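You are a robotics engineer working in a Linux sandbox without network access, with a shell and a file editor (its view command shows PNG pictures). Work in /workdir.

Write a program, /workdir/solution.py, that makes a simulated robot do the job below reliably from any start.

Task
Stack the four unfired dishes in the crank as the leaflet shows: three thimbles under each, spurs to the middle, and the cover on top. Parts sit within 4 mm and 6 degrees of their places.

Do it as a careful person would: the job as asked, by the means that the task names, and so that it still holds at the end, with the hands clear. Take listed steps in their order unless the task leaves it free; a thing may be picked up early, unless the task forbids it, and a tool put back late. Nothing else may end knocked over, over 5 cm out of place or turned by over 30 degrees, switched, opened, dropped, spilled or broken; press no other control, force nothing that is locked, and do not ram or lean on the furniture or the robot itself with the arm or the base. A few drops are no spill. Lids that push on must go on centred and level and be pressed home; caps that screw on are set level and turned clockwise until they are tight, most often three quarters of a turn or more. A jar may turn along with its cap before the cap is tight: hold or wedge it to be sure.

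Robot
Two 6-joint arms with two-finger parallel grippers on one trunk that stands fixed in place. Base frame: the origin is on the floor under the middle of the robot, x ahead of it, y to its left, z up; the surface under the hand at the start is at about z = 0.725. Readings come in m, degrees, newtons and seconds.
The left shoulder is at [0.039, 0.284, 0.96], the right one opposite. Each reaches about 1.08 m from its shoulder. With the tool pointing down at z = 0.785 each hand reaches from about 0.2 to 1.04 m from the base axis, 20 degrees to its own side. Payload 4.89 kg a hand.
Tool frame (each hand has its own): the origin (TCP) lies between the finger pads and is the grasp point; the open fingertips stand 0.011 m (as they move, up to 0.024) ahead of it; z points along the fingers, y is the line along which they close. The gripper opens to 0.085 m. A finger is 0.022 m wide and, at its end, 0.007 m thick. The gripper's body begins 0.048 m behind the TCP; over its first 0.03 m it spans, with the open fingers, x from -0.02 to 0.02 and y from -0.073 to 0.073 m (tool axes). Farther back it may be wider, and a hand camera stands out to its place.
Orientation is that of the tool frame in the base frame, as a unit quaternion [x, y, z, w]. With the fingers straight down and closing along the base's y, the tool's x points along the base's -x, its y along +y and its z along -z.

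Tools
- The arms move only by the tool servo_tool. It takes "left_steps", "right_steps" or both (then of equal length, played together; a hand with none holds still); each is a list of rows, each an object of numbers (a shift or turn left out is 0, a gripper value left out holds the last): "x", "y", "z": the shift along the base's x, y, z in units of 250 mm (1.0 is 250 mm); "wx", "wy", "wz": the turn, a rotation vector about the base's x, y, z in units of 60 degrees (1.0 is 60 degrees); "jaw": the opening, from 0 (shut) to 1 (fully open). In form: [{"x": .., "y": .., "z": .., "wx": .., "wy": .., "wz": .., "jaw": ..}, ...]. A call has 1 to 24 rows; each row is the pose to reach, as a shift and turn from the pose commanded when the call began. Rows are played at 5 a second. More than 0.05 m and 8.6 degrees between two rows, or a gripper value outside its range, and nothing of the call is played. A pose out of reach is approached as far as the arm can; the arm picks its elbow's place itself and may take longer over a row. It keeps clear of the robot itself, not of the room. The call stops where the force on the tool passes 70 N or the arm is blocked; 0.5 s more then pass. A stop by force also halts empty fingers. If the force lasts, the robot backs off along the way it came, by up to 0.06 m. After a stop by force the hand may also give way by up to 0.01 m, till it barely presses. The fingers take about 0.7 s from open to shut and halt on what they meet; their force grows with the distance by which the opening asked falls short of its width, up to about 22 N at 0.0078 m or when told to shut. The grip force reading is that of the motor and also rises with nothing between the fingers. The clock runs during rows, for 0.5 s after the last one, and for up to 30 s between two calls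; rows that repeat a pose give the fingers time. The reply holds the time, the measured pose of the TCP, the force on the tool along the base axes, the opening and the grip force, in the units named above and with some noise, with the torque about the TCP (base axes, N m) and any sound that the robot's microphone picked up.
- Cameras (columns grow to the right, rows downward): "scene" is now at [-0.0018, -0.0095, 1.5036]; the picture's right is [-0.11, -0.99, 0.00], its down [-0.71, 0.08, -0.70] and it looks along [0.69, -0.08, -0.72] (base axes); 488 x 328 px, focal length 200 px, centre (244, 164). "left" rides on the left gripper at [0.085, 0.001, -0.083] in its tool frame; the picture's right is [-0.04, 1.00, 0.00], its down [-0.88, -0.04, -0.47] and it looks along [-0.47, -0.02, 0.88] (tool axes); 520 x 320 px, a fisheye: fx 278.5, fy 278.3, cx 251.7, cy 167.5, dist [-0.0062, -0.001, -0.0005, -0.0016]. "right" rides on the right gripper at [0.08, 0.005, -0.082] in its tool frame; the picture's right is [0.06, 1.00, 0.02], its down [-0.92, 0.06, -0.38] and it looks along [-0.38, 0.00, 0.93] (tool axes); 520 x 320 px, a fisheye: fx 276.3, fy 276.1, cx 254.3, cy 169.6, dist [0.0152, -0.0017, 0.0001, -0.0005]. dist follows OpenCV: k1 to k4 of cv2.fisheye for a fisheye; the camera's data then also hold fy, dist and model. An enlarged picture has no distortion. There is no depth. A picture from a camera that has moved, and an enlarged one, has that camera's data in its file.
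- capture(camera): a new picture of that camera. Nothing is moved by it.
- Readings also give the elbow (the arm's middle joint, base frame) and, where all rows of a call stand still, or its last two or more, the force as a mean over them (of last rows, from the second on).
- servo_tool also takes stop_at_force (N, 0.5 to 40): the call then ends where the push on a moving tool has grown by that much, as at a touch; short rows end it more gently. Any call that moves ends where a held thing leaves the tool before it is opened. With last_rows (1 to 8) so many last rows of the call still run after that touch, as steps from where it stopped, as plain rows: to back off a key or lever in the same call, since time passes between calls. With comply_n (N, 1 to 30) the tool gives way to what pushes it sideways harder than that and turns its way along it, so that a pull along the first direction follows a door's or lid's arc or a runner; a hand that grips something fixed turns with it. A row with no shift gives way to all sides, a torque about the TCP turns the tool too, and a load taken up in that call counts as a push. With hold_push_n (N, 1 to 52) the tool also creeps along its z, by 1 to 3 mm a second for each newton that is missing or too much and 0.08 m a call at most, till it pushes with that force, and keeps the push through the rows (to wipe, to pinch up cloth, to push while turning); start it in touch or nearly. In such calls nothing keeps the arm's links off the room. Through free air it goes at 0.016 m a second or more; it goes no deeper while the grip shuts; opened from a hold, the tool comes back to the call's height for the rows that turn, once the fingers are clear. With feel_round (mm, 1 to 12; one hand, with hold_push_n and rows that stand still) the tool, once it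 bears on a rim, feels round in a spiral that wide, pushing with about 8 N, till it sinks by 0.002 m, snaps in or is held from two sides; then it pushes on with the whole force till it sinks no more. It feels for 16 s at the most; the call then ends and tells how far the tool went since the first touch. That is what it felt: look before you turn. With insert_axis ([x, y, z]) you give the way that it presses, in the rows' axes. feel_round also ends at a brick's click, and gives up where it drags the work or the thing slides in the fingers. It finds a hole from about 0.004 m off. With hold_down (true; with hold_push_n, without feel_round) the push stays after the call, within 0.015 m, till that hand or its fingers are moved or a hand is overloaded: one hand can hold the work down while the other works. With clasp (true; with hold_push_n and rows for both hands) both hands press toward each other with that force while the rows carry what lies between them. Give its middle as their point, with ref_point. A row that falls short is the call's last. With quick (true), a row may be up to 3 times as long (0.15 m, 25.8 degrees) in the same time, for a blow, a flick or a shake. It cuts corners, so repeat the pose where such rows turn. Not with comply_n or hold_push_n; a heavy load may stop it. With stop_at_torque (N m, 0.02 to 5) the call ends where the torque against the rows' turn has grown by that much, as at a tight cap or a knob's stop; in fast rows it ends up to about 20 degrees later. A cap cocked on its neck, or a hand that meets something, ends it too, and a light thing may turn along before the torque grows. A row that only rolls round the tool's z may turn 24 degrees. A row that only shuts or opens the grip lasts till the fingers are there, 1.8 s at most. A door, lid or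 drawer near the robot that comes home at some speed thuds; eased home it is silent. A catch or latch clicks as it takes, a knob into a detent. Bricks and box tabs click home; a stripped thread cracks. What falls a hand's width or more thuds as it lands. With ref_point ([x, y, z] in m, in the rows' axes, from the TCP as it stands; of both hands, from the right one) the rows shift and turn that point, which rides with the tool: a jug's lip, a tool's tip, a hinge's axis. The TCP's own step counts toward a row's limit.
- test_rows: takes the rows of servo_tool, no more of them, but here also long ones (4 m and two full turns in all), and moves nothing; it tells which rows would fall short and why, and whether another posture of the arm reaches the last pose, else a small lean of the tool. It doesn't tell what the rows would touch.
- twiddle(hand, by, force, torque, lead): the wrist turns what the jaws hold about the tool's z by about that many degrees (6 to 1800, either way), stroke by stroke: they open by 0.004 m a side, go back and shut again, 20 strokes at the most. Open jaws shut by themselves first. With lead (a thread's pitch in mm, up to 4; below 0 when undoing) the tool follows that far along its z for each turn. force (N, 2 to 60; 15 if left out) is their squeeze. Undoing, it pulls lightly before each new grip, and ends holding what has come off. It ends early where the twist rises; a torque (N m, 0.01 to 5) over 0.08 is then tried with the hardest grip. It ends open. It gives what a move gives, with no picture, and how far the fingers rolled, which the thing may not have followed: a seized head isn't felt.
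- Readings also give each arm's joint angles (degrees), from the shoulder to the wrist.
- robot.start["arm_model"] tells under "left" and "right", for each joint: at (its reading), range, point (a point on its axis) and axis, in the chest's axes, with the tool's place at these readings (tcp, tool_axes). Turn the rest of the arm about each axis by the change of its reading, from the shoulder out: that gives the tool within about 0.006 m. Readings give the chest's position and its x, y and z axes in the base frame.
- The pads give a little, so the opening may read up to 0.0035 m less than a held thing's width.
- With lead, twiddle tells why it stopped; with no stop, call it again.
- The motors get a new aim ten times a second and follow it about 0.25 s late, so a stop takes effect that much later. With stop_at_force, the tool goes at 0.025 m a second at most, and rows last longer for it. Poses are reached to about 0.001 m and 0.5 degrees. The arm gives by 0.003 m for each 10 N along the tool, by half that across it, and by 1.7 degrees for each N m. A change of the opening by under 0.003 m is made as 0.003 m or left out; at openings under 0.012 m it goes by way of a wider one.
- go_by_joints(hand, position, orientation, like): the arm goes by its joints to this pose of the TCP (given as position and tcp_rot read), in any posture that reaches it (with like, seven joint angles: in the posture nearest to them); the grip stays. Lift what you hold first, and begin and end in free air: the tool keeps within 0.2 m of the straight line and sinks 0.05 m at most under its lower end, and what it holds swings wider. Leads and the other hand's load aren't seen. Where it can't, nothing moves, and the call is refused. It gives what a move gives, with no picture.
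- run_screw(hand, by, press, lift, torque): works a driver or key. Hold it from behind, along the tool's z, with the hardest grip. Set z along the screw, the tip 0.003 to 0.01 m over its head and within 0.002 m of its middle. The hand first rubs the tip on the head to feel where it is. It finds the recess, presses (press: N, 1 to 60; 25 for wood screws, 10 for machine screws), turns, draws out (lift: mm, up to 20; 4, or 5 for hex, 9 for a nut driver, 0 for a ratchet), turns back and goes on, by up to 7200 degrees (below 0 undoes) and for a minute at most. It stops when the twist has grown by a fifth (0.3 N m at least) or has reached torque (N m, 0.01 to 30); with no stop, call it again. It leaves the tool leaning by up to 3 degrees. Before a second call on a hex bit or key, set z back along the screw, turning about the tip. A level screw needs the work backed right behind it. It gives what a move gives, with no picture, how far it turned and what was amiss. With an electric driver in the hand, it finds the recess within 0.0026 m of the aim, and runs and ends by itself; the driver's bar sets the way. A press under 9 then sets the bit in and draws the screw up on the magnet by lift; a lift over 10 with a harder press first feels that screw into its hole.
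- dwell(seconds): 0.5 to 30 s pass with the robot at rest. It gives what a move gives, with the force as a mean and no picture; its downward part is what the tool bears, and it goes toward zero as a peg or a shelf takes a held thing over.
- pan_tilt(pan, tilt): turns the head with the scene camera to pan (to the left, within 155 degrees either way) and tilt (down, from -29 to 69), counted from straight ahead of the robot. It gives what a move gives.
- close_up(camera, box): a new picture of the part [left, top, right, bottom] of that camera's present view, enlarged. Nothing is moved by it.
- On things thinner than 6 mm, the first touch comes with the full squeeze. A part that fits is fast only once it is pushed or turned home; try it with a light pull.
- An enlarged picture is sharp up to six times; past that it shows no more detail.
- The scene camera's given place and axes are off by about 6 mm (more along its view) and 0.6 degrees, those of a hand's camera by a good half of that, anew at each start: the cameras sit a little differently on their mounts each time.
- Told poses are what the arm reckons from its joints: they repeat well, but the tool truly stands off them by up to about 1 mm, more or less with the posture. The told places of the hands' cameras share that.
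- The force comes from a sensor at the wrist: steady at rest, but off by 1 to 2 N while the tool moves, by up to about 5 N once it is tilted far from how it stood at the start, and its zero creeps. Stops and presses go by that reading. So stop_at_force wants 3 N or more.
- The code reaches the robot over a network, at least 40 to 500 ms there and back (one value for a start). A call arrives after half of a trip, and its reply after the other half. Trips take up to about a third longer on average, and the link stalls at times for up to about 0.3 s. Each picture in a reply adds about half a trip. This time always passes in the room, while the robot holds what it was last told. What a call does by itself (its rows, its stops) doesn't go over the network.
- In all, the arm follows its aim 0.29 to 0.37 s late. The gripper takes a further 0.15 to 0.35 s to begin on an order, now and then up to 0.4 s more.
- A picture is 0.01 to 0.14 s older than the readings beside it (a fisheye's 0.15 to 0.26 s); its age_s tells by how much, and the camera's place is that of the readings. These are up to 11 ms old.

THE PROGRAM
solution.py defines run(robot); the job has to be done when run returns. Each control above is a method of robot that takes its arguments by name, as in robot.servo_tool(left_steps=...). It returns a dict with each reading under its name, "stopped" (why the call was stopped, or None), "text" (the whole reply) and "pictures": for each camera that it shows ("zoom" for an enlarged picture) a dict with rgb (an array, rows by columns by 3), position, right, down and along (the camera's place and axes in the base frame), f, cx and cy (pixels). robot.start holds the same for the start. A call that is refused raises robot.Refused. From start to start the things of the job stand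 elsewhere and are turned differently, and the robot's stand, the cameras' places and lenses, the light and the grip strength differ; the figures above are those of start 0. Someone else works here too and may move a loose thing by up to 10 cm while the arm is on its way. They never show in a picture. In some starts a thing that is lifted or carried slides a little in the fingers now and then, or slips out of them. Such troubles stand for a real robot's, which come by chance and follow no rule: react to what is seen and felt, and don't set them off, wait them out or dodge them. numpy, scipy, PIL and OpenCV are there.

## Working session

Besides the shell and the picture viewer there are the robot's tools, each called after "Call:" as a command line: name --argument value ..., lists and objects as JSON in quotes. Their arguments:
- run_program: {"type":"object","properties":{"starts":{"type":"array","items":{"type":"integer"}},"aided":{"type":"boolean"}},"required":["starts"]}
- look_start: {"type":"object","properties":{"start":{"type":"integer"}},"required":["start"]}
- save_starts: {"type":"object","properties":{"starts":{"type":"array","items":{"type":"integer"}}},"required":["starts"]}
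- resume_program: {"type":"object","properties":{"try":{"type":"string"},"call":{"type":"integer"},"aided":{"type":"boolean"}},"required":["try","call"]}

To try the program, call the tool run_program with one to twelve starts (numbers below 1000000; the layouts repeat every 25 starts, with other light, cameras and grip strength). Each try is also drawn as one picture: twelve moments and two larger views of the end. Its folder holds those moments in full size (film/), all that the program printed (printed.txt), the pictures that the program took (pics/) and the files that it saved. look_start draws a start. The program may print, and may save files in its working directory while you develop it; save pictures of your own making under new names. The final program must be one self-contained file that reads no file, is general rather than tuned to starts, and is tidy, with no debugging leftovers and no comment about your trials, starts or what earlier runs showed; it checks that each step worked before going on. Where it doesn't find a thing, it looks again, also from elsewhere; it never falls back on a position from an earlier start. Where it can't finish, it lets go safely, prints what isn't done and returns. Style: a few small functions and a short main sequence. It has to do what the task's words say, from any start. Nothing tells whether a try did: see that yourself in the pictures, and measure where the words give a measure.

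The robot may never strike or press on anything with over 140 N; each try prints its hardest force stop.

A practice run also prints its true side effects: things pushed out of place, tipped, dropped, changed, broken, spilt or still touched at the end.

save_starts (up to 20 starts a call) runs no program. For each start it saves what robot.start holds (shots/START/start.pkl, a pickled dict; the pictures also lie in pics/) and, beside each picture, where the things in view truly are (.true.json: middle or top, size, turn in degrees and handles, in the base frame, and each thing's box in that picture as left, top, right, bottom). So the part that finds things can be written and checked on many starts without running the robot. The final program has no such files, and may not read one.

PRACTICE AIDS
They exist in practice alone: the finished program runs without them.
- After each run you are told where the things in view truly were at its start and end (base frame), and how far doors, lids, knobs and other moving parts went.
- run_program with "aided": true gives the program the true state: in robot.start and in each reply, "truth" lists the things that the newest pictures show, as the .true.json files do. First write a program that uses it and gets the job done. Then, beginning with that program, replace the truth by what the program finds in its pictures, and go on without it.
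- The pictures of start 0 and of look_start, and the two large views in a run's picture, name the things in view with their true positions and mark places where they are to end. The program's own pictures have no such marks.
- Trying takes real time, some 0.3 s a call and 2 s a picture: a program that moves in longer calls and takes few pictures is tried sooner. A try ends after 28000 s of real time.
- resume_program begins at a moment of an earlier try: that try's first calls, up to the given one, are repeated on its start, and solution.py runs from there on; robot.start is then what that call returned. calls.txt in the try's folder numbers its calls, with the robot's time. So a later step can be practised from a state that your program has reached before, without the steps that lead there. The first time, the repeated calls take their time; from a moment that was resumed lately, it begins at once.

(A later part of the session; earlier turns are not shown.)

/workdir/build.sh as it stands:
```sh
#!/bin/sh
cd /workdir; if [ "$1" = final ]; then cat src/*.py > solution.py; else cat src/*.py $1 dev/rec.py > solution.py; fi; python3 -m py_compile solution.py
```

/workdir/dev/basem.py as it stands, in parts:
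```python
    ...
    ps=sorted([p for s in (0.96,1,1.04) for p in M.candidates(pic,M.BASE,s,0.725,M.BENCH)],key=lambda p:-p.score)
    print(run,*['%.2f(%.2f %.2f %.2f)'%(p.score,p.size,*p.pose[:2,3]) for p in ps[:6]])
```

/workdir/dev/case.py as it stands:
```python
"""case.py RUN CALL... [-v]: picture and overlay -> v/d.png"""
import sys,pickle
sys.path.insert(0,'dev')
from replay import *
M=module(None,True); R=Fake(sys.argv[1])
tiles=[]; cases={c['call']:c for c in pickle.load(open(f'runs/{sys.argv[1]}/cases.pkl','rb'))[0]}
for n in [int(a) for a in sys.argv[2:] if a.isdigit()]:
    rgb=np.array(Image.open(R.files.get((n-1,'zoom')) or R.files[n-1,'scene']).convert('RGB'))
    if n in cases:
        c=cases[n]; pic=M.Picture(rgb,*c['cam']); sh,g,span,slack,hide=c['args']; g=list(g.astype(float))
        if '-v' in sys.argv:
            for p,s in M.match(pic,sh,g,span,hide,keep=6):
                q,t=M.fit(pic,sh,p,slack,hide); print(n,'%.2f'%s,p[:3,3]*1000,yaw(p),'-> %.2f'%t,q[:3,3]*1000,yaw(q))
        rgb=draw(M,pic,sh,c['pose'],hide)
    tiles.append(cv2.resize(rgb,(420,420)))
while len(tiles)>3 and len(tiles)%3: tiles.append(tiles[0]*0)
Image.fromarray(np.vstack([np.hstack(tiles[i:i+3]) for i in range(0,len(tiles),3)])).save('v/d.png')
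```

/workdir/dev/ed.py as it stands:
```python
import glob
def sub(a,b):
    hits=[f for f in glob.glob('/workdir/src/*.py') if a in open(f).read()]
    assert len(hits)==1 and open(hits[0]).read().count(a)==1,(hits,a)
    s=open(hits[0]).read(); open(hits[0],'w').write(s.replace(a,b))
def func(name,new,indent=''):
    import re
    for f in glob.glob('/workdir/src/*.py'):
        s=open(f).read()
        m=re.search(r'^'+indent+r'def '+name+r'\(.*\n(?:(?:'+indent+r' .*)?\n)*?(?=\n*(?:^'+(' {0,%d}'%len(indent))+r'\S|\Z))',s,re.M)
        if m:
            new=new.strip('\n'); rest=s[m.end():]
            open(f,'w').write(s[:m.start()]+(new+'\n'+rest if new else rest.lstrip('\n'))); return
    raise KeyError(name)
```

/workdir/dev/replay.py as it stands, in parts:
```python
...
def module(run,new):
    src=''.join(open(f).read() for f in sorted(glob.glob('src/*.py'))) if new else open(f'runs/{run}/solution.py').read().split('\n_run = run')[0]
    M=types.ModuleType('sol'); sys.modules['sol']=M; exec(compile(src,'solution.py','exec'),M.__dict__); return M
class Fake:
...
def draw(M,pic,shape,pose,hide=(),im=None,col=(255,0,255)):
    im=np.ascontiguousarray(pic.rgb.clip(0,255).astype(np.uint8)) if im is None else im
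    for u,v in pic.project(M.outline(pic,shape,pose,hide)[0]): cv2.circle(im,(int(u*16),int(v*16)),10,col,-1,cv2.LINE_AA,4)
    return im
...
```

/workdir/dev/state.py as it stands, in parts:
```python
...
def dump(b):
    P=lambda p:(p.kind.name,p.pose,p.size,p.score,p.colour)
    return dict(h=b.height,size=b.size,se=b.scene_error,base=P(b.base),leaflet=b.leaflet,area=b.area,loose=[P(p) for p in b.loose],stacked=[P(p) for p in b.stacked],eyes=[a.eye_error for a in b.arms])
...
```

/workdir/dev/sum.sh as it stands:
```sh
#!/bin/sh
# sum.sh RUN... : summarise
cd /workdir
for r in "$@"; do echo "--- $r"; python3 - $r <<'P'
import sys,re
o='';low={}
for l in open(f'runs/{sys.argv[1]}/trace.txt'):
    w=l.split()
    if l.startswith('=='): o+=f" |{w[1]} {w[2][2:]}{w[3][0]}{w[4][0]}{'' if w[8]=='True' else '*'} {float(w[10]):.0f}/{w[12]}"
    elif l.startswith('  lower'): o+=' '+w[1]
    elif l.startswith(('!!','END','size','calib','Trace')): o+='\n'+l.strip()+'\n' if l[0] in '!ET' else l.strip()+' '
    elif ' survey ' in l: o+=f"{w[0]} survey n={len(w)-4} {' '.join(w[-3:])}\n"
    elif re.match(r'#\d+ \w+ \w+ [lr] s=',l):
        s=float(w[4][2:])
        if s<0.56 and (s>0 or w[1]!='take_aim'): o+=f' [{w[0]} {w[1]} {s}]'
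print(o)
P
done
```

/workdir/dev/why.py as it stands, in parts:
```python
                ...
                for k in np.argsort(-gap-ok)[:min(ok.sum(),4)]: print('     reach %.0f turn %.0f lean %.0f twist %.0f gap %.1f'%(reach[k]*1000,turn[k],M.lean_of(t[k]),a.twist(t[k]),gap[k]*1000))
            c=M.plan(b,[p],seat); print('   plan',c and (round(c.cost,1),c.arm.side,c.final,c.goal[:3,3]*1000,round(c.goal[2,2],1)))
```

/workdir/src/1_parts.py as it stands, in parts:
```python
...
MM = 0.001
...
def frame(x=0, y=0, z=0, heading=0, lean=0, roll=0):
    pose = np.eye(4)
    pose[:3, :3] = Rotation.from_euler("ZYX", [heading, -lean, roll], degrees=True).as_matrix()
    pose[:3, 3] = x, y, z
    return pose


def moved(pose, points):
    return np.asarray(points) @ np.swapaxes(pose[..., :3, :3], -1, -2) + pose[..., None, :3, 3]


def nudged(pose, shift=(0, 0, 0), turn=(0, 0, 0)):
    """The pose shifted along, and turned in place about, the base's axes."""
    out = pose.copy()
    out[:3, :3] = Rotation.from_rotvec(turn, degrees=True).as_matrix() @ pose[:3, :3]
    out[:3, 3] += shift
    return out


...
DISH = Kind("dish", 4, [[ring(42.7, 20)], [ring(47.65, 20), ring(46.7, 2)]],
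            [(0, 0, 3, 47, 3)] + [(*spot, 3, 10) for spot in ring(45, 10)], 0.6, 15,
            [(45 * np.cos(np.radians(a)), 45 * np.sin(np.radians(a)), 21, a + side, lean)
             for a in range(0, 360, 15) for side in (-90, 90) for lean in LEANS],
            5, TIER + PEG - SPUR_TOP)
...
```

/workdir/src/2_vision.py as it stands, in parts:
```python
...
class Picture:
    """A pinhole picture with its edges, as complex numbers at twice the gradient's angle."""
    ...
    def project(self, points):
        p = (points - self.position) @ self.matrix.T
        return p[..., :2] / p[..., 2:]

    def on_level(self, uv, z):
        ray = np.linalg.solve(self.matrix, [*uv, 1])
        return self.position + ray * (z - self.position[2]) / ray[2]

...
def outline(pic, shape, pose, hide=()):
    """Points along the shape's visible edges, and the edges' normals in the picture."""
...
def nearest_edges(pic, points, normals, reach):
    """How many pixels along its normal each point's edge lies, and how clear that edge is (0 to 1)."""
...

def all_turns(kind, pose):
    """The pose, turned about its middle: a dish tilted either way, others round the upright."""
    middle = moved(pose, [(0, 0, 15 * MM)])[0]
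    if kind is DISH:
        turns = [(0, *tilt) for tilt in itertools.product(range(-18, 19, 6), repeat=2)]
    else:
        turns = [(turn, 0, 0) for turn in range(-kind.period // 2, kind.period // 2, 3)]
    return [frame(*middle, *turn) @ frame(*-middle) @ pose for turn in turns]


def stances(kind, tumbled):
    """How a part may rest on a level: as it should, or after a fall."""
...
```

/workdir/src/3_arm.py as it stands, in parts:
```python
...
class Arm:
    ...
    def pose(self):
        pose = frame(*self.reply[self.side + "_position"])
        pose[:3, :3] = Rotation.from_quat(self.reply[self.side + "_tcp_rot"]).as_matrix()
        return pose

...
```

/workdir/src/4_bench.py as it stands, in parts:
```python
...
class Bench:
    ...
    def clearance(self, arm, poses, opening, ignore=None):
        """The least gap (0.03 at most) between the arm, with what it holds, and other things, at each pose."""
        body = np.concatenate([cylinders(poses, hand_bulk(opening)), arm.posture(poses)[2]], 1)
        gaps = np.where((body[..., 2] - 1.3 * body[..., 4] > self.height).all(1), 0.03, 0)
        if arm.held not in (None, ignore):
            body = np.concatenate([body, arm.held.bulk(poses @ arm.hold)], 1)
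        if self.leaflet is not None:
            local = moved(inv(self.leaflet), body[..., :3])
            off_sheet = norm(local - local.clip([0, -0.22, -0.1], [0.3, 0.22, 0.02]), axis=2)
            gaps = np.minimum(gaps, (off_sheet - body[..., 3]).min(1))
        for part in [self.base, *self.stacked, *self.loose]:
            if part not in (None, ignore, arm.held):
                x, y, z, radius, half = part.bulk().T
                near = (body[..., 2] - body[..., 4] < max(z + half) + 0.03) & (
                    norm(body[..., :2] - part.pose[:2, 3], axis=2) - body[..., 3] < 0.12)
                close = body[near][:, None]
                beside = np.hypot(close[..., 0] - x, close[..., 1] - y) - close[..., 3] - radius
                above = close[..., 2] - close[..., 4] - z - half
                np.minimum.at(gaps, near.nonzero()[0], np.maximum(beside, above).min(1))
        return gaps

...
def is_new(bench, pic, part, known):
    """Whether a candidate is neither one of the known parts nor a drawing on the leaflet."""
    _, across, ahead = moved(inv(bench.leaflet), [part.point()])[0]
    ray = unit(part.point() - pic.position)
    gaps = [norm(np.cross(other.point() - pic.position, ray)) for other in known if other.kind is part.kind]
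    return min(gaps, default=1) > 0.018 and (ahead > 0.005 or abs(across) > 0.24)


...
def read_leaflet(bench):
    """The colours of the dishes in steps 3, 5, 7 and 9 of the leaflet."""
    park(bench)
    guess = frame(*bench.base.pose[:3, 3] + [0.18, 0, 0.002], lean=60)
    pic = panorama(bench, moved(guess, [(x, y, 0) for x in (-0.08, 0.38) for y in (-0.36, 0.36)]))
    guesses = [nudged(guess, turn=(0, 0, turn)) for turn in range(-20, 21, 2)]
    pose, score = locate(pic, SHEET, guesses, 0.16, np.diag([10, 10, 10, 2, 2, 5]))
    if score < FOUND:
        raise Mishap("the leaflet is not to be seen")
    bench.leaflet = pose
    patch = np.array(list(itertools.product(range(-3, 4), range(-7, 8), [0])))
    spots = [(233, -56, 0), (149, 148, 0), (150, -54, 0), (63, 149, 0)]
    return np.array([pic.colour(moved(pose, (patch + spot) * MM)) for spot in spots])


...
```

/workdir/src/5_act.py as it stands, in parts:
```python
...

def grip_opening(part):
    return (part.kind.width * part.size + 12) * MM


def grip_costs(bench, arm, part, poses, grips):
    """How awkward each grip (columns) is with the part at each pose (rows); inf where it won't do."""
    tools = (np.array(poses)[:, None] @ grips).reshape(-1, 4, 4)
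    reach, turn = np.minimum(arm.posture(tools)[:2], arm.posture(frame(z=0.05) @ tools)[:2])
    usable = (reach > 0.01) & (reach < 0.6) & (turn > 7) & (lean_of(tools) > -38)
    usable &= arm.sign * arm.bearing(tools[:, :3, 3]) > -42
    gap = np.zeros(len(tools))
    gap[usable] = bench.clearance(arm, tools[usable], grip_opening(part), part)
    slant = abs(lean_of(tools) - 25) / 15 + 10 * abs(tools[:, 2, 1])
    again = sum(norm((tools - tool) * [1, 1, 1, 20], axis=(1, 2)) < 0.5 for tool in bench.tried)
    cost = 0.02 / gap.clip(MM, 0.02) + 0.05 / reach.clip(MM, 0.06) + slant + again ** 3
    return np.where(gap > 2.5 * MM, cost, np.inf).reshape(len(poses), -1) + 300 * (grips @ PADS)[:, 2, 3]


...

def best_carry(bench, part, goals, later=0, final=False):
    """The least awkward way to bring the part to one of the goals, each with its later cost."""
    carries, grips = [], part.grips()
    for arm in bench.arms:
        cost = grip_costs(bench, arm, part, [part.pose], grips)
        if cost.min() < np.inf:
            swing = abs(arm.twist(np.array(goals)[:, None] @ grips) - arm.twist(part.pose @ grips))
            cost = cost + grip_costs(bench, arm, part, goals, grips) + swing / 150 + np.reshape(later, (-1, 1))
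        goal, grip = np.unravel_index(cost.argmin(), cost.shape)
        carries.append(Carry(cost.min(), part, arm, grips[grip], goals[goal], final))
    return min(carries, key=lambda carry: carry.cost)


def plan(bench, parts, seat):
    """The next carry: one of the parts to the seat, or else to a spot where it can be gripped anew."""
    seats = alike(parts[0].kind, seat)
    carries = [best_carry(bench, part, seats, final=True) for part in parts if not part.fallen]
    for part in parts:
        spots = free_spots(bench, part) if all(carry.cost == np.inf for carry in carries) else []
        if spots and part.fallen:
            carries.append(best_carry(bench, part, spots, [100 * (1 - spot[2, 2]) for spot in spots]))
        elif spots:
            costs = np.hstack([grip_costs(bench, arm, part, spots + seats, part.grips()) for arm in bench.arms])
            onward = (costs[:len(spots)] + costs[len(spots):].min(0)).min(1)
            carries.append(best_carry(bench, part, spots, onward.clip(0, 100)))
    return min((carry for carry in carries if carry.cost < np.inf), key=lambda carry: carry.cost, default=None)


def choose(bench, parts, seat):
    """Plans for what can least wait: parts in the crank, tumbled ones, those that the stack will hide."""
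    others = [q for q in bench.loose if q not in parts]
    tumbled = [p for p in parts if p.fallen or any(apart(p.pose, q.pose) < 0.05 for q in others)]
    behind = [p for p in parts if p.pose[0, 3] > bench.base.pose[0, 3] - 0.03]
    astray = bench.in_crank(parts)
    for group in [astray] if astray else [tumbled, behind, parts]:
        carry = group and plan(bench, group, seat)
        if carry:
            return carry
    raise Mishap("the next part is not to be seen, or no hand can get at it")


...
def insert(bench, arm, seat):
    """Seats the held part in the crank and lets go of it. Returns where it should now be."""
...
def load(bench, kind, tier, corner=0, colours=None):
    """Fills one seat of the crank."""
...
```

View /workdir/v/d.png

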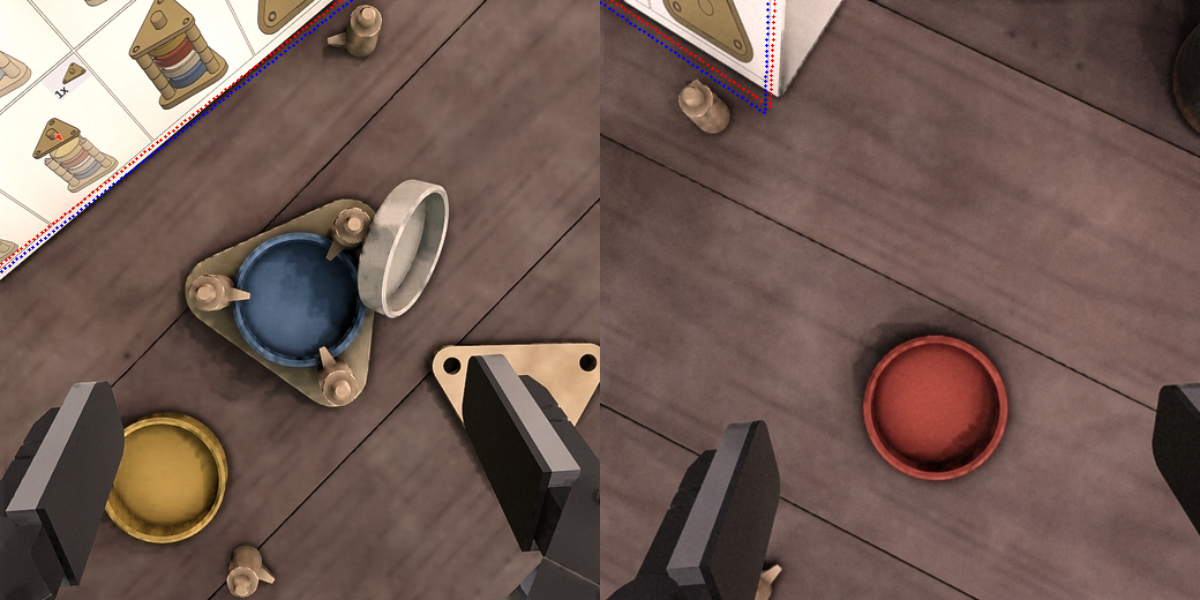

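```bash
cd /workdir; python3 - <<'P'
import sys; sys.path.insert(0,'dev')
from ed import *
func('all_turns','''
def all_turns(kind, pose):
    """The pose, turned about its middle: round the upright or, a dish that isn't level, tilted either way."""
    middle = moved(pose, [(0, 0, 15 * MM)])[0]
    if kind is DISH:
        tilts = range(-18, 19, 6) if pose[2, 2] < 0.999 else [0]
        turns = itertools.product([0], tilts, tilts)
    else:
        turns = [(turn, 0, 0) for turn in range(-kind.period // 2, kind.period // 2, 3)]
    return [frame(*middle, *turn) @ frame(*-middle) @ pose for turn in turns]
''')
sub('''    bench.leaflet = pose
''','''    bench.leaflet = nudged(pose, pic.on_level(pic.project(pose[:3, 3]), bench.height) - pose[:3, 3])
''')
sub("[0.3, 0.22, 0.02]","[0.3, 0.22, 0.01]")
sub("(ahead > 0.005 or abs(across) > 0.24)","(ahead > 0.012 or abs(across) > 0.24)")
sub("(part.kind.width * part.size + 12) * MM","(part.kind.width * part.size + (7 if part.fallen else 12)) * MM")
sub("def grip_costs(bench, arm, part, poses, grips):","def grip_costs(bench, arm, part, poses, grips, margin=MARGINS[0]):")
sub("gap = np.zeros(len(tools))","gap = np.full(len(tools), -1.0)")
sub("cost = 0.02 / gap.clip(MM, 0.02) +","cost = np.interp(gap / MM, [-5, 2.5, 5, 10, 20], [30, 8, 4, 2, 1]) +")
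sub("np.where(gap > 2.5 * MM, cost, np.inf)","np.where(gap > margin, cost, np.inf)")
sub("> self.height).all(1), 0.03, 0)","> self.height).all(1), 0.03, -1)")
sub("def grip_opening(part):","MARGINS = 2.5 * MM, -MM, -5 * MM     # room asked for round the fingers; with none, they feel their way\n\n\ndef grip_opening(part):")
sub("def best_carry(bench, part, goals, later=0, final=False):","def best_carry(bench, part, margin, goals, later=0, final=False):")
sub("cost = grip_costs(bench, arm, part, [part.pose], grips)","cost = grip_costs(bench, arm, part, [part.pose], grips, margin)")
sub("def plan(bench, parts, seat):","def plan(bench, parts, seat, margin):")
sub("best_carry(bench, part, seats, final=True)","best_carry(bench, part, margin, seats, final=True)")
sub("best_carry(bench, part, spots, [100","best_carry(bench, part, margin, spots, [100")
sub("best_carry(bench, part, spots, onward","best_carry(bench, part, margin, spots, onward")
sub('''    for group in [astray] if astray else [tumbled, behind, parts]:
        carry = group and plan(bench, group, seat)''','''    for margin, group in itertools.product(MARGINS, [astray] if astray else [tumbled, behind, parts]):
        carry = group and plan(bench, group, seat, margin)''')
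P
sed -i 's/c=M.plan(b,\[p\],seat);/c=M.plan(b,[p],seat,.0025) or M.plan(b,[p],seat,-.001);/' dev/why.py; ./build.sh; python3 dev/why.py 025_start34 496 thimble | grep -E "plan|^\["; dev/sum.sh 025_start6 025_start32 025_start29 | cut -c1-400 | grep -v '^$'
```

```text
[872.7 258.8 723.8] [  0.   0. 100.] -128.6
   plan (np.float64(37.9), 'left', True, array([945.9,  98.1, 828.6]), np.float64(1.0))
[ 995.2 -121.9  722.5] [  0.3   0.3 100. ] 48.7
   plan None
[798.4 246.3 737.7] [51.8 85.4 -4.4] -145.4
   plan (np.float64(38.2), 'left', False, array([660. , 140. , 723.8]), np.float64(1.0))
--- 025_start6
size 1.0237 height 0.7148 calib (True, [-4.5, 2.7, 5.0]) (True, [1.0, -0.2, 1.7]) #53 survey n=17 t0.64 t0.64 t1.00
 |#57 0tr 169/25 0.3 |#76 1tr -169/25 -0.1 |#97 2tr -146/25 0.2 |#129 3dr 30/25 [#131 pick 0.05]
!! #131 MISHAP the dish is not where it was
#149 survey n=14 t0.64 t0.63 t1.00
 |#152 3dr 105/25 0.0 |#178 4tr 169/25
!! #184 MISHAP the right hand did not get there: test drop
#207 survey n=13 t0.65 t0.64 t1.00
 |#212 4tr* 0/-21 0.4 |#228 4tr 146/25 0.8 |#247 5tr 146/25 0.7 |#267 5tr 11/25 1.1 |#288 5tr -169/25 0.1 |#307 6tr 146/25 1.0 |#329 7dr 75/25
!! #335 MISHAP the right hand did not get there: test drop
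#358 survey n=10 t0.65 t0.65 t1.00
 |#363 7dr -45/25 0.2 |#388 8tr 169/25 0.7 |#413 9tr 146/25 0.9 |#432 10tr 146/25 0.9 |#458 11dl -30/25 -0.2 |#496 12tr -34/25 1.1 |#516 13tr -169/25
!! #521 MISHAP the right hand did not get there: test drop
#543 survey n=4 t0.74 c0.71 t0.69
 |#546 13tr -146/25 1.4 |#567 14tr 146/25
!! #573 MISHAP the right hand did not get there: test drop
#598 survey n=3 d0.86 t0.82 c0.75
 |#601 14tr* 0/-35 [#603 pick 0.52] -0.0 |#615 14tr 34/25 1.3 |#637 15dr 60/25 0.1 |#664 16cr -30/26 2.5
--- 025_start32
size 1.0093 height 0.7307 calib (True, [2.0, 2.0, -2.9]) (True, [-0.8, 2.1, 0.1]) #36 survey n=17 t0.73 t0.69 d0.69
 |#40 0tl 146/25 0.2 |#61 1tl 34/25 0.1 [#84 look_at 0.17]
!! #84 MISHAP the thimble is not where it was
#101 survey n=15 t0.73 t0.72 d0.68
 |#104 2tr -146/25 0.6 |#131 3dr -15/24
!! #141 MISHAP the right hand did not get there: test drop
#159 survey n=14 t0.72 t0.72 d0.69
 |#162 3dl 45/26
!! #168 MISHAP the left hand did not get there: test drop
#184 survey n=14 t0.72 t0.70 d0.69
 |#187 3dl 45/26 -0.2 |#215 4tr 169/25 0.5 |#237 5tl 34/25 0.2 |#260 6tr -146/25 0.6 |#283 7dr -30/25
!! #289 MISHAP the right hand did not get there: test drop
#307 survey n=10 t0.73 t0.72 d0.68
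 |#310 7dl 0/23 -0.5 |#338 8tr 169/25 1.0 |#359 9tr -34/25 1.0 |#381 10tr -34/25 1.0 |#406 11dr -30/25 0.0 |#433 12tr 169/25 1.2 |#452 13tr 34/25
!! #458 MISHAP the right hand did not get there: test drop
#474 survey n=4 d0.87 t0.85 t0.84
 |#479 13tl* 0/-36 0.1 |#492 13tl 11/25 1.0 |#516 14tr -146/25 1.9 |#543 15dl 15/24 0.5 |#572 16cr 105/26 [#581 take_aim 0.06] 2.8
--- 025_start29
size 1.0383 height 0.7214 calib (True, [-0.9, -1.5, -0.8]) (True, [5.3, 0.2, -1.4]) #36 survey n=17 t0.75 t0.73 t0.71
 |#40 0tr -124/35
!! #46 MISHAP the right hand did not get there: test drop
size 1.0391 height 0.7211 calib (True, [-0.9, -1.5, -0.8]) (True, [5.3, 0.2, -1.4]) #75 survey n=17 d0.74 t0.74 t0.73
 |#79 0tr* 0/-35 0.9 |#97 0tl -146/25 0.2 |#116 1tl 34/25 0.6 |#135 2tl 11/25 0.1 |#159 3dl -120/24 1.1 |#186 4tl -146/25 0.9 |#207 5tl 146/25 1.0 |#229 6tr -11/25 0.9 |#261 7dl -45/25 0.3 |#287 8tl -146/25 1.1 |#308 9tl 146/25 1.3 |#329 10tl -34/25 1.5 |#353 11dl 30/25
!! #358 MISHAP the left hand did not get there: test drop
#378 survey n=6 t0.82 t0.82 t0.79
 |#381 11dl -15/24 0.3 |#406 12tl -146/25 1.5 |#429 13tl 34/35 1.4 |#458 14tr 11/25 1.6 |#485 15dr 30/25 [#495 take_aim 0.55] 1.5 |#513 16cl -135/25 [#522 take_aim 0.11] 5.5 2.6
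```

```bash
cd /workdir; awk '/^== #247/,/^== #307/' runs/025_start6/trace.txt | grep -v '^  #' | cut -c1-170; awk '/^== #513/,0' runs/025_start29/trace.txt | cut -c1-170
```

```text
== #247 n=5 thimble right cost 17.3 final True rel 146.2 lean 25 head 76.5->51.2 goal [ 821.3 -115.7  758.7] -95.1
#250 pick thimble r s=0.85 [576.  -66.9 714.8] -69.6 d [-1.2 -0.5 -0.1] [-0.3  0.1  0.1]
#255 check_hold thimble r s=0.78 [ 792.4 -150.   784.6] -95.0 d [-0.7  0.8 -0.2] [ 0.1 -0.2  0.2]
#256 take_aim thimble r s=0.79 [ 821.5 -116.1  728.3] -92.2 d [0.7 1.2 0.2] [-0.   0.  -0.2]
#260 check_hold thimble r s=0.75 [ 821.6 -116.   771.8] -95.9 d [ 0.5 -0.1  0.1] [ 0.3 -0.8 -0.9]
  lower 0.7 F [-0.4, 1.4, 3.2] w 0.0242
#265 inspect thimble r s=0.72 [ 820.7 -115.5  759.4] 108.0 d [-1.   0.5  1.1] [   0.6    1.1 -156.1]
#267 look_at thimble r s=0.69 [ 821.  -117.   759.4] -30.3 d [ 0.3 -1.5  0. ] [  -0.2   -0.5 -138.3]
== #267 n=5 thimble right cost 18.4 final True rel 11.3 lean 25 head -19.0->-83.8 goal [ 821.3 -115.7  758.7] -95.1
#270 pick thimble r s=0.65 [ 822.5 -115.8  759.4] -30.1 d [ 1.4  1.2 -0. ] [0.5 0.  0.2]
#275 check_hold thimble r s=0.70 [817.1 -71.5 784.5] -94.8 d [ 0.8  0.1 -0.1] [ 0.2  0.2 -0.3]
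#276 take_aim thimble r s=0.80 [ 823.3 -116.1  728.5] -92.1 d [2.6 1.2 0.4] [-0.  0. -0.]
#280 check_hold thimble r s=0.62 [ 823.5 -116.7  772.3] -95.4 d [ 0.1 -0.1  0.4] [-0.5  0.1  0. ]
  lower 1.1 F [-1.7, -0.8, 4.4] w 0.0242
#285 inspect thimble r s=0.76 [ 823.1 -115.6  760. ] -161.3 d [-0.4 -0.2  2.3] [  0.3  -0.4 -66.1]
#288 look_at thimble r s=0.82 [ 821.9 -114.7  759.4] -161.7 d [-1.2  0.9 -0.5] [-0.3  0.4 -0.4]
== #288 n=5 thimble right cost 18.6 final True rel -168.8 lean 25 head 29.6->96.2 goal [ 821.3 -115.7  758.7] -95.1
#290 pick thimble r s=0.72 [ 822.5 -114.9  759.3] -161.5 d [ 0.6 -0.3 -0.1] [ 0.4 -0.3  0.2]
#295 check_hold thimble r s=0.78 [ 826.1 -160.3  784.6] -94.5 d [-0.3 -0.3 -0.5] [-0.2 -0.2  0.4]
#296 take_aim thimble r s=0.81 [ 821.4 -116.   728.3] -92.4 d [0.7 1.3 0.2] [-0.   0.  -0.4]
#300 check_hold thimble r s=0.75 [ 821.1 -116.   771.6] -94.9 d [-0.   0.  -0.2] [0.1 0.1 0. ]
  lower 0.1 F [0.5, 1.1, 3.5] w 0.0242
#305 inspect thimble r s=0.70 [ 820.9 -115.7  759.1] -95.6 d [-0.9  0.2  1.3] [-0.3 -0.2 -0.5]
#307 look_at thimble r s=0.82 [ 560.6 -321.7  715. ] 123.3 d [ 0.8 -1.8 -0.3] [-0.2 -0.2 63. ]
== #307 n=6 thimble right cost 18.0 final True rel 146.2 lean 25 head -90.6->171.2 goal [ 759.1 -204.4  758.7] 24.9
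== #513 n=16 cover left cost 18.1 final True rel -135.0 lean 25 head -85.2->-76.5 goal [893.6 122.5 859.2] 58.5
  #514 t=1607.8 l [681.7  99.5 797.9] F [-0.5, -1.7, -2.1] w 0.0375 
#515 pick cover l s=0.91 [682.5  93.5 721.8] 49.7 d [-0.1  0.3  0.2] [ 0.1  0.3 -0. ]
  #516 t=1611.9 l [682.8 100.2 758.8] F [-0.6, -1.7, -2.4] w 0.0375 
  #517 t=1614.6 l [682.7 100.3 759. ] F [-1.2, -1.3, -2.1] w 0.0252 
  #518 t=1617.2 l [682.3  99.4 809.3] F [-0.9, -1.3, -4.7] w 0.0252 
  #519 t=1621.9 l [881.7 172.7 922.3] F [-0.6, -1.7, -4.6] w 0.0252 
#520 check_hold cover l s=0.90 [883.5 165.8 885. ] 58.9 d [ 0.6 -0.  -0.2] [-0.1 -0.4  0.3]
#521 take_aim thimble l s=0.82 [923.3  66.8 829.7] 119.3 d [-1.   1.1 -1. ] [-0. -0.  0.]
#522 take_aim thimble l s=0.11 [932.3 170.5 830.2] -123.8 d [ 5.8 -4.4  0. ] [ 0. -0.  0.]
#523 take_aim thimble l s=0.72 [831.2 123.4 830.1] -2.6 d [-0.9  1.  -0.1] [ 0.  0. -0.]
  #524 t=1628.3 l [891.5 128.6 923.1] F [-0.9, -1.9, -4.7] w 0.0252 
  #525 t=1630.4 l [892.4 129.8 915.9] F [-1.0, -2.0, -4.2] w 0.0252 
  #526 t=1632.5 l [891.7 129.3 909.7] F [-0.9, -1.8, -3.8] w 0.0252 
#527 check_hold cover l s=0.92 [893.6 122.3 872.8] 58.4 d [ 0.1 -0.1  0.4] [-0.   0.1 -0.1]
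  #528 t=1636.9 l [891.5 128.3 901.7] F [-0.8, -2.4, -1.9] w 0.0249 stopped in row 10 (left hand): TOUCH
  lower 5.5 F [-0.8, -2.4, -1.9] w 0.0249
  #529 t=1639.5 l [891.7 128.9 922. ] F [-0.6, -2.0, -4.6] w 0.0249 
  #530 t=1642.0 l [878.6 183.2 923. ] F [-0.5, -2.2, -4.4] w 0.0249 
#531 check_hold cover l s=0.90 [880.1 177.5 883. ] 60.3 d [-0.3  1.1 -3. ] [0.7 0.6 1.8]
#532 take_aim thimble l s=0.81 [923.5  67.  829.7] 119.2 d [-0.8  1.3 -1. ] [ 0. -0.  0.]
#533 take_aim thimble l s=0.88 [925.5 176.4 830.2] -123.8 d [-0.9  1.5  0. ] [ 0.  0. -0.]
#534 take_aim thimble l s=0.70 [830.4 123.  829.9] -2.6 d [-1.7  0.6 -0.3] [-0.  0. -0.]
  #535 t=1648.6 l [891.4 128.4 925.5] F [-0.6, -1.9, -4.9] w 0.0249 
  #536 t=1650.8 l [892.1 129.  918.2] F [-0.7, -1.6, -4.3] w 0.0249 
  #537 t=1652.8 l [891.5 128.7 912.8] F [-0.8, -2.0, -4.2] w 0.0249 
#538 check_hold cover l s=0.89 [893.1 122.  873.2] 58.7 d [ 0.  -0.1  0.2] [-0.3 -0.1  0.1]
  #539 t=1657.5 l [891.9 129.3 901.5] F [-0.7, -1.9, -3.8] w 0.0249 stopped in row 11 (left hand): TOUCH
  lower 2.6 F [-0.7, -1.9, -3.8] w 0.0249
  #540 t=1660.1 l [891.9 129.2 901.7] F [-0.9, -1.6, -2.1] w 0.0372 
  #541 t=1662.6 l [891.9 129.2 951.3] F [-0.8, -2.1, -2.6] w 0.0372 
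  #542 t=1665.3 l [882.9 156.1 981.3] F [-0.7, -2.6, -2.4] w 0.0852 
#543 inspect cover l s=0.93 [892.8 123.  861.1] 58.8 d [-0.7  0.5 -0.9] [0.9 0.2 0.1]
  #544 t=1672.4 l [508.3 510.9 981.4] F [0.1, -1.3, -1.5] w 0.0852 
  #545 t=1676.1 l [329.6 680.2 980.3] F [0.5, -0.5, -1.1] w 0.0852 
```

```bash
cd /workdir; python3 dev/case.py 025_start6 265 267 270 275 285 305 -v | awk 'NR<=12'
```

```text
265 4.77 [ 820.8 -115.2  758.3] 108.1 -> 0.72 [ 820.7 -115.5  759.4] 107.9
265 4.76 [ 820.8 -115.2  758.3] 114.1 -> 0.71 [ 820.7 -115.5  759.4] 113.6
265 4.71 [ 820.7 -115.1  758.3] 93.1 -> 0.73 [ 820.7 -115.5  759.4] 93.8
265 4.68 [ 820.8 -115.2  758.3] 99.1 -> 0.72 [ 820.7 -115.5  759.4] 98.1
265 4.64 [ 820.8 -115.2  758.3] 120.1 -> 0.70 [ 820.7 -115.6  759.5] 120.3
265 4.61 [ 820.7 -115.1  758.3] 75.1 -> 0.72 [ 820.7 -115.5  759.4] 75.0
267 3.41 [ 820.8 -116.8  759.4] -30.0 -> 0.69 [ 821.1 -117.   759.4] -30.3
267 3.31 [ 820.8 -116.9  759.4] -141.0 -> 0.68 [ 821.1 -117.1  759.4] -142.5
267 3.24 [ 820.8 -116.9  759.4] -153.0 -> 0.66 [ 821.1 -117.   759.4] -154.1
267 3.24 [ 820.8 -116.8  759.4] -48.0 -> 0.68 [ 821.1 -117.   759.4] -47.4
267 3.22 [ 820.8 -116.9  759.4] -93.0 -> 0.76 [ 821.1 -117.   759.4] -95.4
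267 3.21 [ 820.8 -116.8  759.4] 117.0 -> 0.71 [ 821.1 -117.1  759.3] 118.1
```

View /workdir/v/d.png

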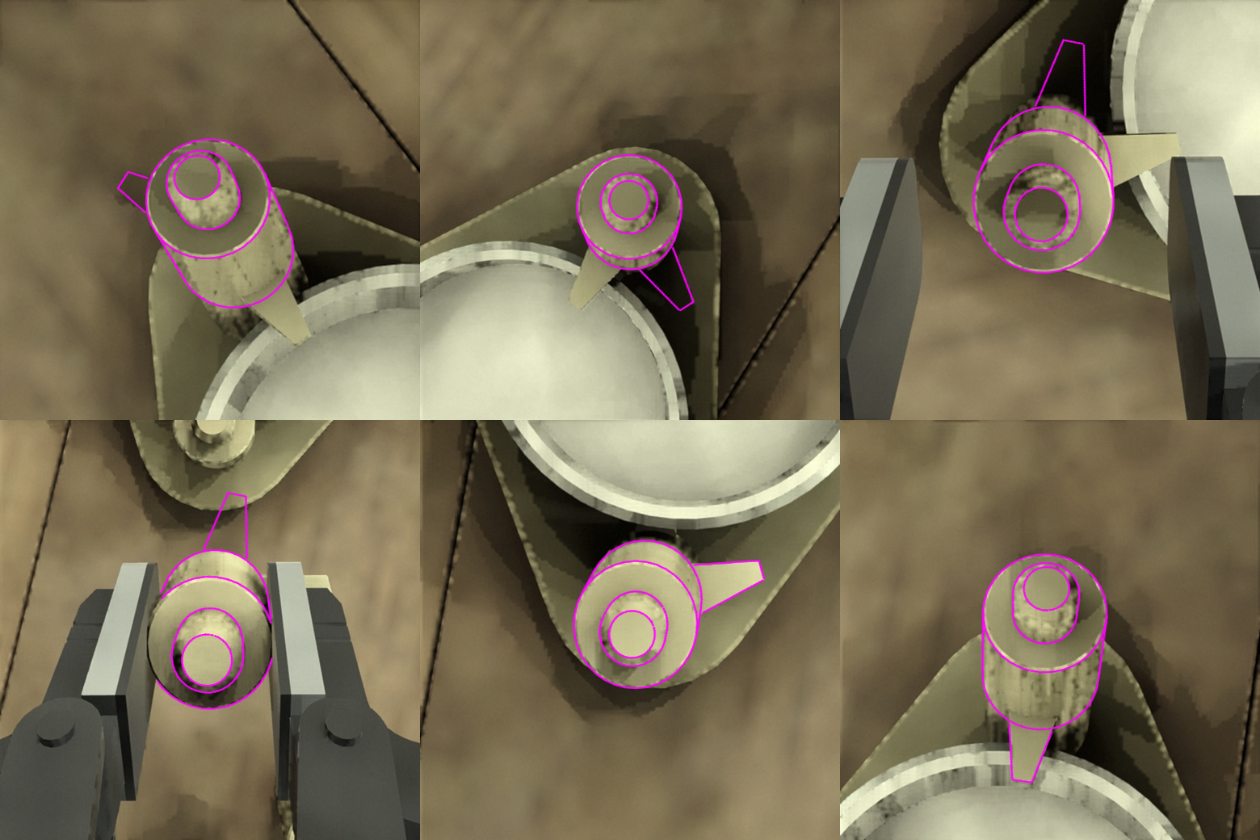

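```bash
cd /workdir; cat > dev/spur2.py <<'P'
import sys,pickle
sys.path.insert(0,'dev')
from replay import *
M=module(None,True)
def allcases():
    for f in sorted(glob.glob('v/cases/02[01]_start*.pkl')+glob.glob('v/cases/019_start*.pkl')):
        if 'state' not in f:
            for c in pickle.load(open(f,'rb')): yield f.split('/')[2][:-4],c
    for f in sorted(glob.glob('runs/*/cases.pkl')):
        run=f.split('/')[1]; R=Fake(run)
        for c in pickle.load(open(f,'rb'))[0]: c['file']=R.files[c['call']-1,'zoom']; yield run,c
if __name__=='__main__':
  out=[]
  for i,(run,c) in enumerate((r,c) for r,c in allcases() if c['kind']=='thimble' and len(c['args'][1])>=120 and len(c['args'][0])==3 and c['score']>0.48):
    if i%2!=int(sys.argv[1]): continue
    pic=M.Picture(np.array(Image.open(c['file']).convert('RGB')),*c['cam']); sh,g,span,slack,hide=c['args']; pose=c['pose']
    body=[M.moved(pose,np.vstack(s)) for s in sh[:2]]; E=[]
    for h in range(0,360,2):
        p,n=M.outline(pic,sh[2:],pose@M.frame(heading=h),list(hide[:4])+body)
        o,w=M.nearest_edges(pic,p,n,2.5) if len(p) else (np.zeros(0),)*2
        E.append((len(p),(w/(1+(o/1.25)**4)).sum(),(w**3/(1+(o/1.25)**4)).sum(),(w**3/(1+(o/2)**4)).sum()))
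    out.append((run,c['call'],c['who'],np.array(E)))
  pickle.dump(out,open(f'/tmp/spur{sys.argv[1]}.pkl','wb'))
P
time (python3 dev/spur2.py 0 & python3 dev/spur2.py 1; wait); cat > /tmp/an.py <<'P'
import pickle,numpy as np
np.set_printoptions(precision=2,suppress=True,linewidth=200)
o=pickle.load(open('/tmp/spur0.pkl','rb'))+pickle.load(open('/tmp/spur1.pkl','rb'))
h=np.arange(0,360,2); true={('025_start6',265):156,('025_start6',267):295}
print(len(o))
for col in (1,2,3):
  for th in (0.2,0.3,0.4,0.5):
    m=[]
    for run,call,who,E in o:
        e=(E[:,col]-th*E[:,0])/E[:,0].max(); d=abs((h-true.get((run,call),0)+180)%360-180)
        m.append(e[d<=6].max()-e[d>10].max())
    m=np.array(m); k=np.argsort(m)[:4]; print(col,th,np.sort(m)[:8],np.median(m).round(2),[(o[i][0],o[i][1]) for i in k])
P
python3 /tmp/an.py
```

```text
312
1 0.2 [-0.54 -0.51 -0.49 -0.47 -0.47 -0.46 -0.45 -0.38] 0.69 [('020_start3', 176), ('021_start6', 265), ('021_start6', 311), ('021_start6', 288)]
1 0.3 [-0.52 -0.43 -0.41 -0.39 -0.39 -0.39 -0.38 -0.32] 0.69 [('020_start3', 176), ('021_start6', 265), ('021_start6', 311), ('021_start6', 288)]
1 0.4 [-0.5  -0.35 -0.33 -0.32 -0.32 -0.31 -0.31 -0.26] 0.69 [('020_start3', 176), ('021_start6', 265), ('021_start6', 311), ('021_start6', 288)]
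1 0.5 [-0.48 -0.27 -0.25 -0.25 -0.25 -0.24 -0.24 -0.2 ] 0.67 [('020_start3', 176), ('021_start6', 265), ('021_start6', 311), ('021_start6', 288)]
2 0.2 [-0.56 -0.49 -0.48 -0.46 -0.46 -0.45 -0.44 -0.37] 0.77 [('020_start3', 176), ('021_start6', 265), ('021_start6', 311), ('021_start6', 334)]
2 0.3 [-0.54 -0.41 -0.4  -0.38 -0.38 -0.37 -0.37 -0.31] 0.76 [('020_start3', 176), ('021_start6', 265), ('021_start6', 311), ('021_start6', 288)]
2 0.4 [-0.52 -0.33 -0.32 -0.31 -0.31 -0.31 -0.3  -0.26] 0.75 [('020_start3', 176), ('021_start6', 265), ('021_start6', 311), ('021_start6', 288)]
2 0.5 [-0.49 -0.25 -0.24 -0.24 -0.24 -0.24 -0.23 -0.2 ] 0.74 [('020_start3', 176), ('021_start6', 265), ('021_start6', 311), ('021_start4', 295)]
3 0.2 [-0.59 -0.59 -0.58 -0.57 -0.57 -0.55 -0.48 -0.45] 0.74 [('021_start6', 265), ('020_start3', 176), ('021_start6', 311), ('021_start6', 288)]
3 0.3 [-0.57 -0.51 -0.5  -0.48 -0.48 -0.47 -0.41 -0.39] 0.73 [('020_start3', 176), ('021_start6', 265), ('021_start6', 311), ('021_start6', 288)]
3 0.4 [-0.55 -0.42 -0.41 -0.4  -0.4  -0.39 -0.35 -0.33] 0.72 [('020_start3', 176), ('021_start6', 265), ('021_start6', 311), ('021_start6', 334)]
3 0.5 [-0.52 -0.34 -0.33 -0.32 -0.32 -0.31 -0.28 -0.26] 0.7 [('020_start3', 176), ('021_start6', 265), ('021_start6', 311), ('021_start6', 334)]
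real	0m27.362s
user	0m51.105s
sys	0m1.069s
```

```bash
cd /workdir; cat > /tmp/an.py <<'P'
import sys; sys.path.insert(0,'dev')
from spur2 import *
o=pickle.load(open('/tmp/spur0.pkl','rb'))+pickle.load(open('/tmp/spur1.pkl','rb'))
C={(r,c['call']):c for r,c in allcases()}
h=np.arange(0,360,2); rows=[]
for run,call,who,E in o:
    e=(E[:,2]-0.3*E[:,0])/E[:,0].max(); k=e.argmax(); d=abs((h-h[k]+180)%360-180)
    rows.append((e[k]-e[d>10].max(),e[k],h[k],run,call,who,E[k,0]/E[:,0].max()))
rows.sort(); sel=[r for i,r in enumerate(rows) if i<14 or 6<r[2]<354]
for r in sel: print('%.2f %.2f'%r[:2],*r[2:6],'%.2f'%r[6])
tiles=[];seen=set()
for r in sel:
    if (r[3],round(r[2]/20)) in seen: continue
    seen.add((r[3],round(r[2]/20)))
    c=C[r[3],r[4]]; pic=M.Picture(np.array(Image.open(c['file']).convert('RGB')),*c['cam'])
    im=draw(M,pic,c['args'][0],c['pose']); im=draw(M,pic,c['args'][0][2:],c['pose']@M.frame(heading=r[2]),im=im,col=(0,255,255)); im=cv2.resize(im,(360,360)); cv2.putText(im,f'{r[3]} {r[4]}',(5,20),0,0.6,(255,255,0)); tiles.append(im)
tiles=(tiles+[tiles[0]*0]*8)[:8]
Image.fromarray(np.vstack([np.hstack(tiles[:4]),np.hstack(tiles[4:])])).save('v/d.png')
P
python3 /tmp/an.py
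```

```text
0.00 0.00 0 021_start6 163 look_at 0.00
0.00 0.00 0 021_start6 187 look_at 0.00
0.00 0.00 0 021_start6 211 look_at 0.00
0.00 0.00 0 021_start6 235 look_at 0.00
0.00 0.00 0 021_start6 259 look_at 0.00
0.07 0.38 70 021_start6 334 look_at 0.80
0.09 0.12 302 021_start4 415 look_at 0.50
0.09 0.13 302 021_start4 95 look_at 0.50
0.09 0.26 0 025_start6 449 inspect 0.90
0.10 0.37 66 021_start6 357 look_at 0.72
0.11 0.13 300 021_start4 335 look_at 0.53
0.11 0.13 300 021_start4 215 look_at 0.53
0.11 0.38 64 021_start6 288 look_at 0.73
0.11 0.40 70 021_start6 311 look_at 0.80
0.12 0.14 300 021_start4 375 look_at 0.53
0.12 0.14 300 021_start4 135 look_at 0.53
0.14 0.41 68 021_start6 265 look_at 0.80
0.20 0.12 294 025_start6 267 look_at 0.99
0.22 0.22 286 021_start4 175 look_at 0.73
0.31 0.22 156 025_start6 265 inspect 0.87
0.31 0.31 296 021_start4 255 look_at 0.58
0.37 0.37 292 021_start4 295 look_at 0.67
0.54 0.52 288 020_start3 176 look_at 0.94
```

View /workdir/v/d.png

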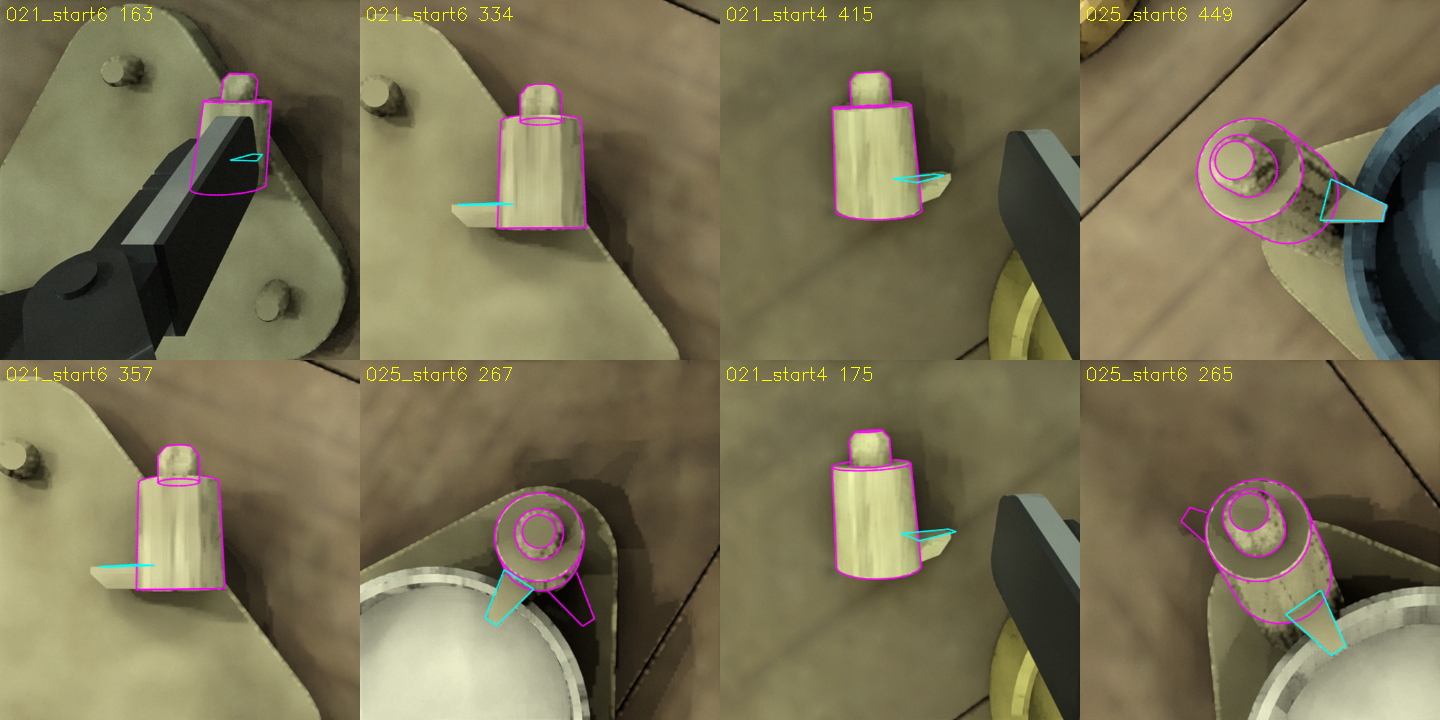

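```bash
cd /workdir; cat > /tmp/an.py <<'P'
import sys; sys.path.insert(0,'dev')
from spur2 import *
np.set_printoptions(precision=2)
o=pickle.load(open('/tmp/spur0.pkl','rb'))+pickle.load(open('/tmp/spur1.pkl','rb'))
C={(r,c['call']):c for r,c in allcases()}
o=[x for x in o if C[x[:2]]['pose'][2,2]>0.7]
h=np.arange(0,360,2); true={('025_start6',265):156,('025_start6',267):295,('020_start3',176):288}
for col in (1,2,3):
  for th in (0.1,0.2,0.3,0.4):
    m=[]
    for run,call,who,E in o:
        e=(E[:,col]-th*E[:,0])/E[:,0].max(); d=abs((h-true.get((run,call),0)+180)%360-180)
        m.append(e[d<=6].max()-e[d>10].max())
    m=np.array(m); k=np.argsort(m)[:3]; print(col,th,np.sort(m)[:8],np.median(m).round(2),[(o[i][0],o[i][1]) for i in k])
P
python3 /tmp/an.py; awk '/^#176 /,/^#22. /' v/log/020_start3.txt | grep -v '^  #' | cut -c1-150
```

```text
1 0.1 [0.06 0.19 0.22 0.26 0.32 0.33 0.37 0.39] 0.7 [('025_start6', 449), ('021_start6', 109), ('025_start6', 430)]
1 0.2 [0.07 0.2  0.23 0.26 0.32 0.34 0.37 0.4 ] 0.7 [('025_start6', 449), ('021_start6', 109), ('025_start6', 430)]
1 0.3 [0.08 0.21 0.23 0.26 0.31 0.34 0.37 0.41] 0.7 [('025_start6', 449), ('021_start6', 109), ('025_start6', 430)]
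1 0.4 [0.09 0.22 0.24 0.26 0.28 0.34 0.37 0.4 ] 0.69 [('025_start6', 449), ('021_start6', 109), ('025_start6', 430)]
2 0.1 [0.08 0.2  0.23 0.29 0.31 0.35 0.39 0.41] 0.78 [('025_start6', 449), ('025_start6', 267), ('025_start6', 430)]
2 0.2 [0.08 0.2  0.24 0.3  0.31 0.35 0.39 0.41] 0.78 [('025_start6', 449), ('025_start6', 267), ('025_start6', 430)]
2 0.3 [0.09 0.2  0.25 0.3  0.31 0.35 0.39 0.41] 0.77 [('025_start6', 449), ('025_start6', 267), ('025_start6', 430)]
2 0.4 [0.1  0.2  0.25 0.26 0.31 0.36 0.4  0.4 ] 0.76 [('025_start6', 449), ('025_start6', 267), ('025_start6', 265)]
3 0.1 [0.13 0.23 0.27 0.34 0.36 0.37 0.37 0.39] 0.74 [('025_start6', 449), ('025_start6', 430), ('025_start6', 267)]
3 0.2 [0.14 0.24 0.27 0.34 0.36 0.37 0.38 0.39] 0.74 [('025_start6', 449), ('025_start6', 430), ('025_start6', 267)]
3 0.3 [0.14 0.24 0.27 0.34 0.37 0.37 0.38 0.39] 0.74 [('025_start6', 449), ('025_start6', 430), ('025_start6', 267)]
3 0.4 [0.15 0.25 0.27 0.34 0.35 0.37 0.39 0.39] 0.73 [('025_start6', 449), ('025_start6', 430), ('025_start6', 267)]
#176 look_at thimble r s=0.73 [ 922.7 -307.4  719.9] 80.6 d [-0.6  6.  -0.5] [ 0.2 -0.  69.4]
== #176 n=5 thimble right cost 18.6 final True rel 11.3 lean 25 head 91.8->-33.4 goal [729.7 151.5 764.7] -44.6
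#178 pick thimble r s=0.68 [ 922.5 -307.7  719.4] 79.4 d [-0.2 -0.3 -0.4] [ 0.   0.  -1.2]
#184 check_hold thimble r s=0.60 [691.8 175.4 790.8] -45.3 d [ 0.3  0.5 -0. ] [ 0.3 -0.5 -0.4]
#185 take_aim thimble r s=0.72 [730.1 152.5 733.7] -45.0 d [0.6 0.9 0.2] [ 0. -0. -0.]
#189 check_hold thimble r s=0.57 [730.1 152.  778.7] -44.2 d [ 0.4 -0.3  0.1] [-0.3 -0.6  0.1]
  lower -0.4 F [0.0, 0.0, 0.0] w 0.0244
#194 inspect thimble r s=0.69 [730.3 153.2 764.8] -113.7 d [-0.2  0.3  1.2] [  0.9   0.5 -69.5]
#199 look_at thimble l s=0.80 [729.5 152.6 764.7] -113.8 d [-0.8 -0.6 -0.1] [-0.1  0.6 -0. ]
== #199 n=5 thimble left cost 18.5 final True rel 146.2 lean 25 head 32.5->101.6 goal [729.7 151.5 764.7] -44.6
#202 pick thimble l s=0.66 [730.  152.4 764.9] -112.8 d [ 0.5 -0.1  0.2] [ 0.  -0.   0.9]
#207 check_hold thimble l s=0.81 [738.4 107.5 791.7] -45.7 d [0.9 0.5 0.5] [ 0.6  0.2 -0.8]
#208 take_aim thimble l s=0.82 [730.3 152.6 733.6] -44.9 d [0.9 1.  0.1] [ 0.  -0.   0.1]
#212 check_hold thimble l s=0.57 [730.4 150.9 774.3] -43.8 d [ 0.4 -1.6 -3.4] [-0.3  0.1  0.6]
#215 check_hold thimble l s=0.63 [739.7  98.7 791.4] -46.2 d [-0.3  1.1  0.6] [ 1.7  0.3 -1.4]
#216 take_aim thimble l s=0.81 [730.2 152.3 733.7] -45.1 d [0.7 0.7 0.2] [-0.   0.  -0.1]
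#220 check_hold thimble l s=0.57 [730.3 151.9 776.2] -45.2 d [ 0.4 -0.5 -1.2] [ 0.1  0.1 -0.6]
```

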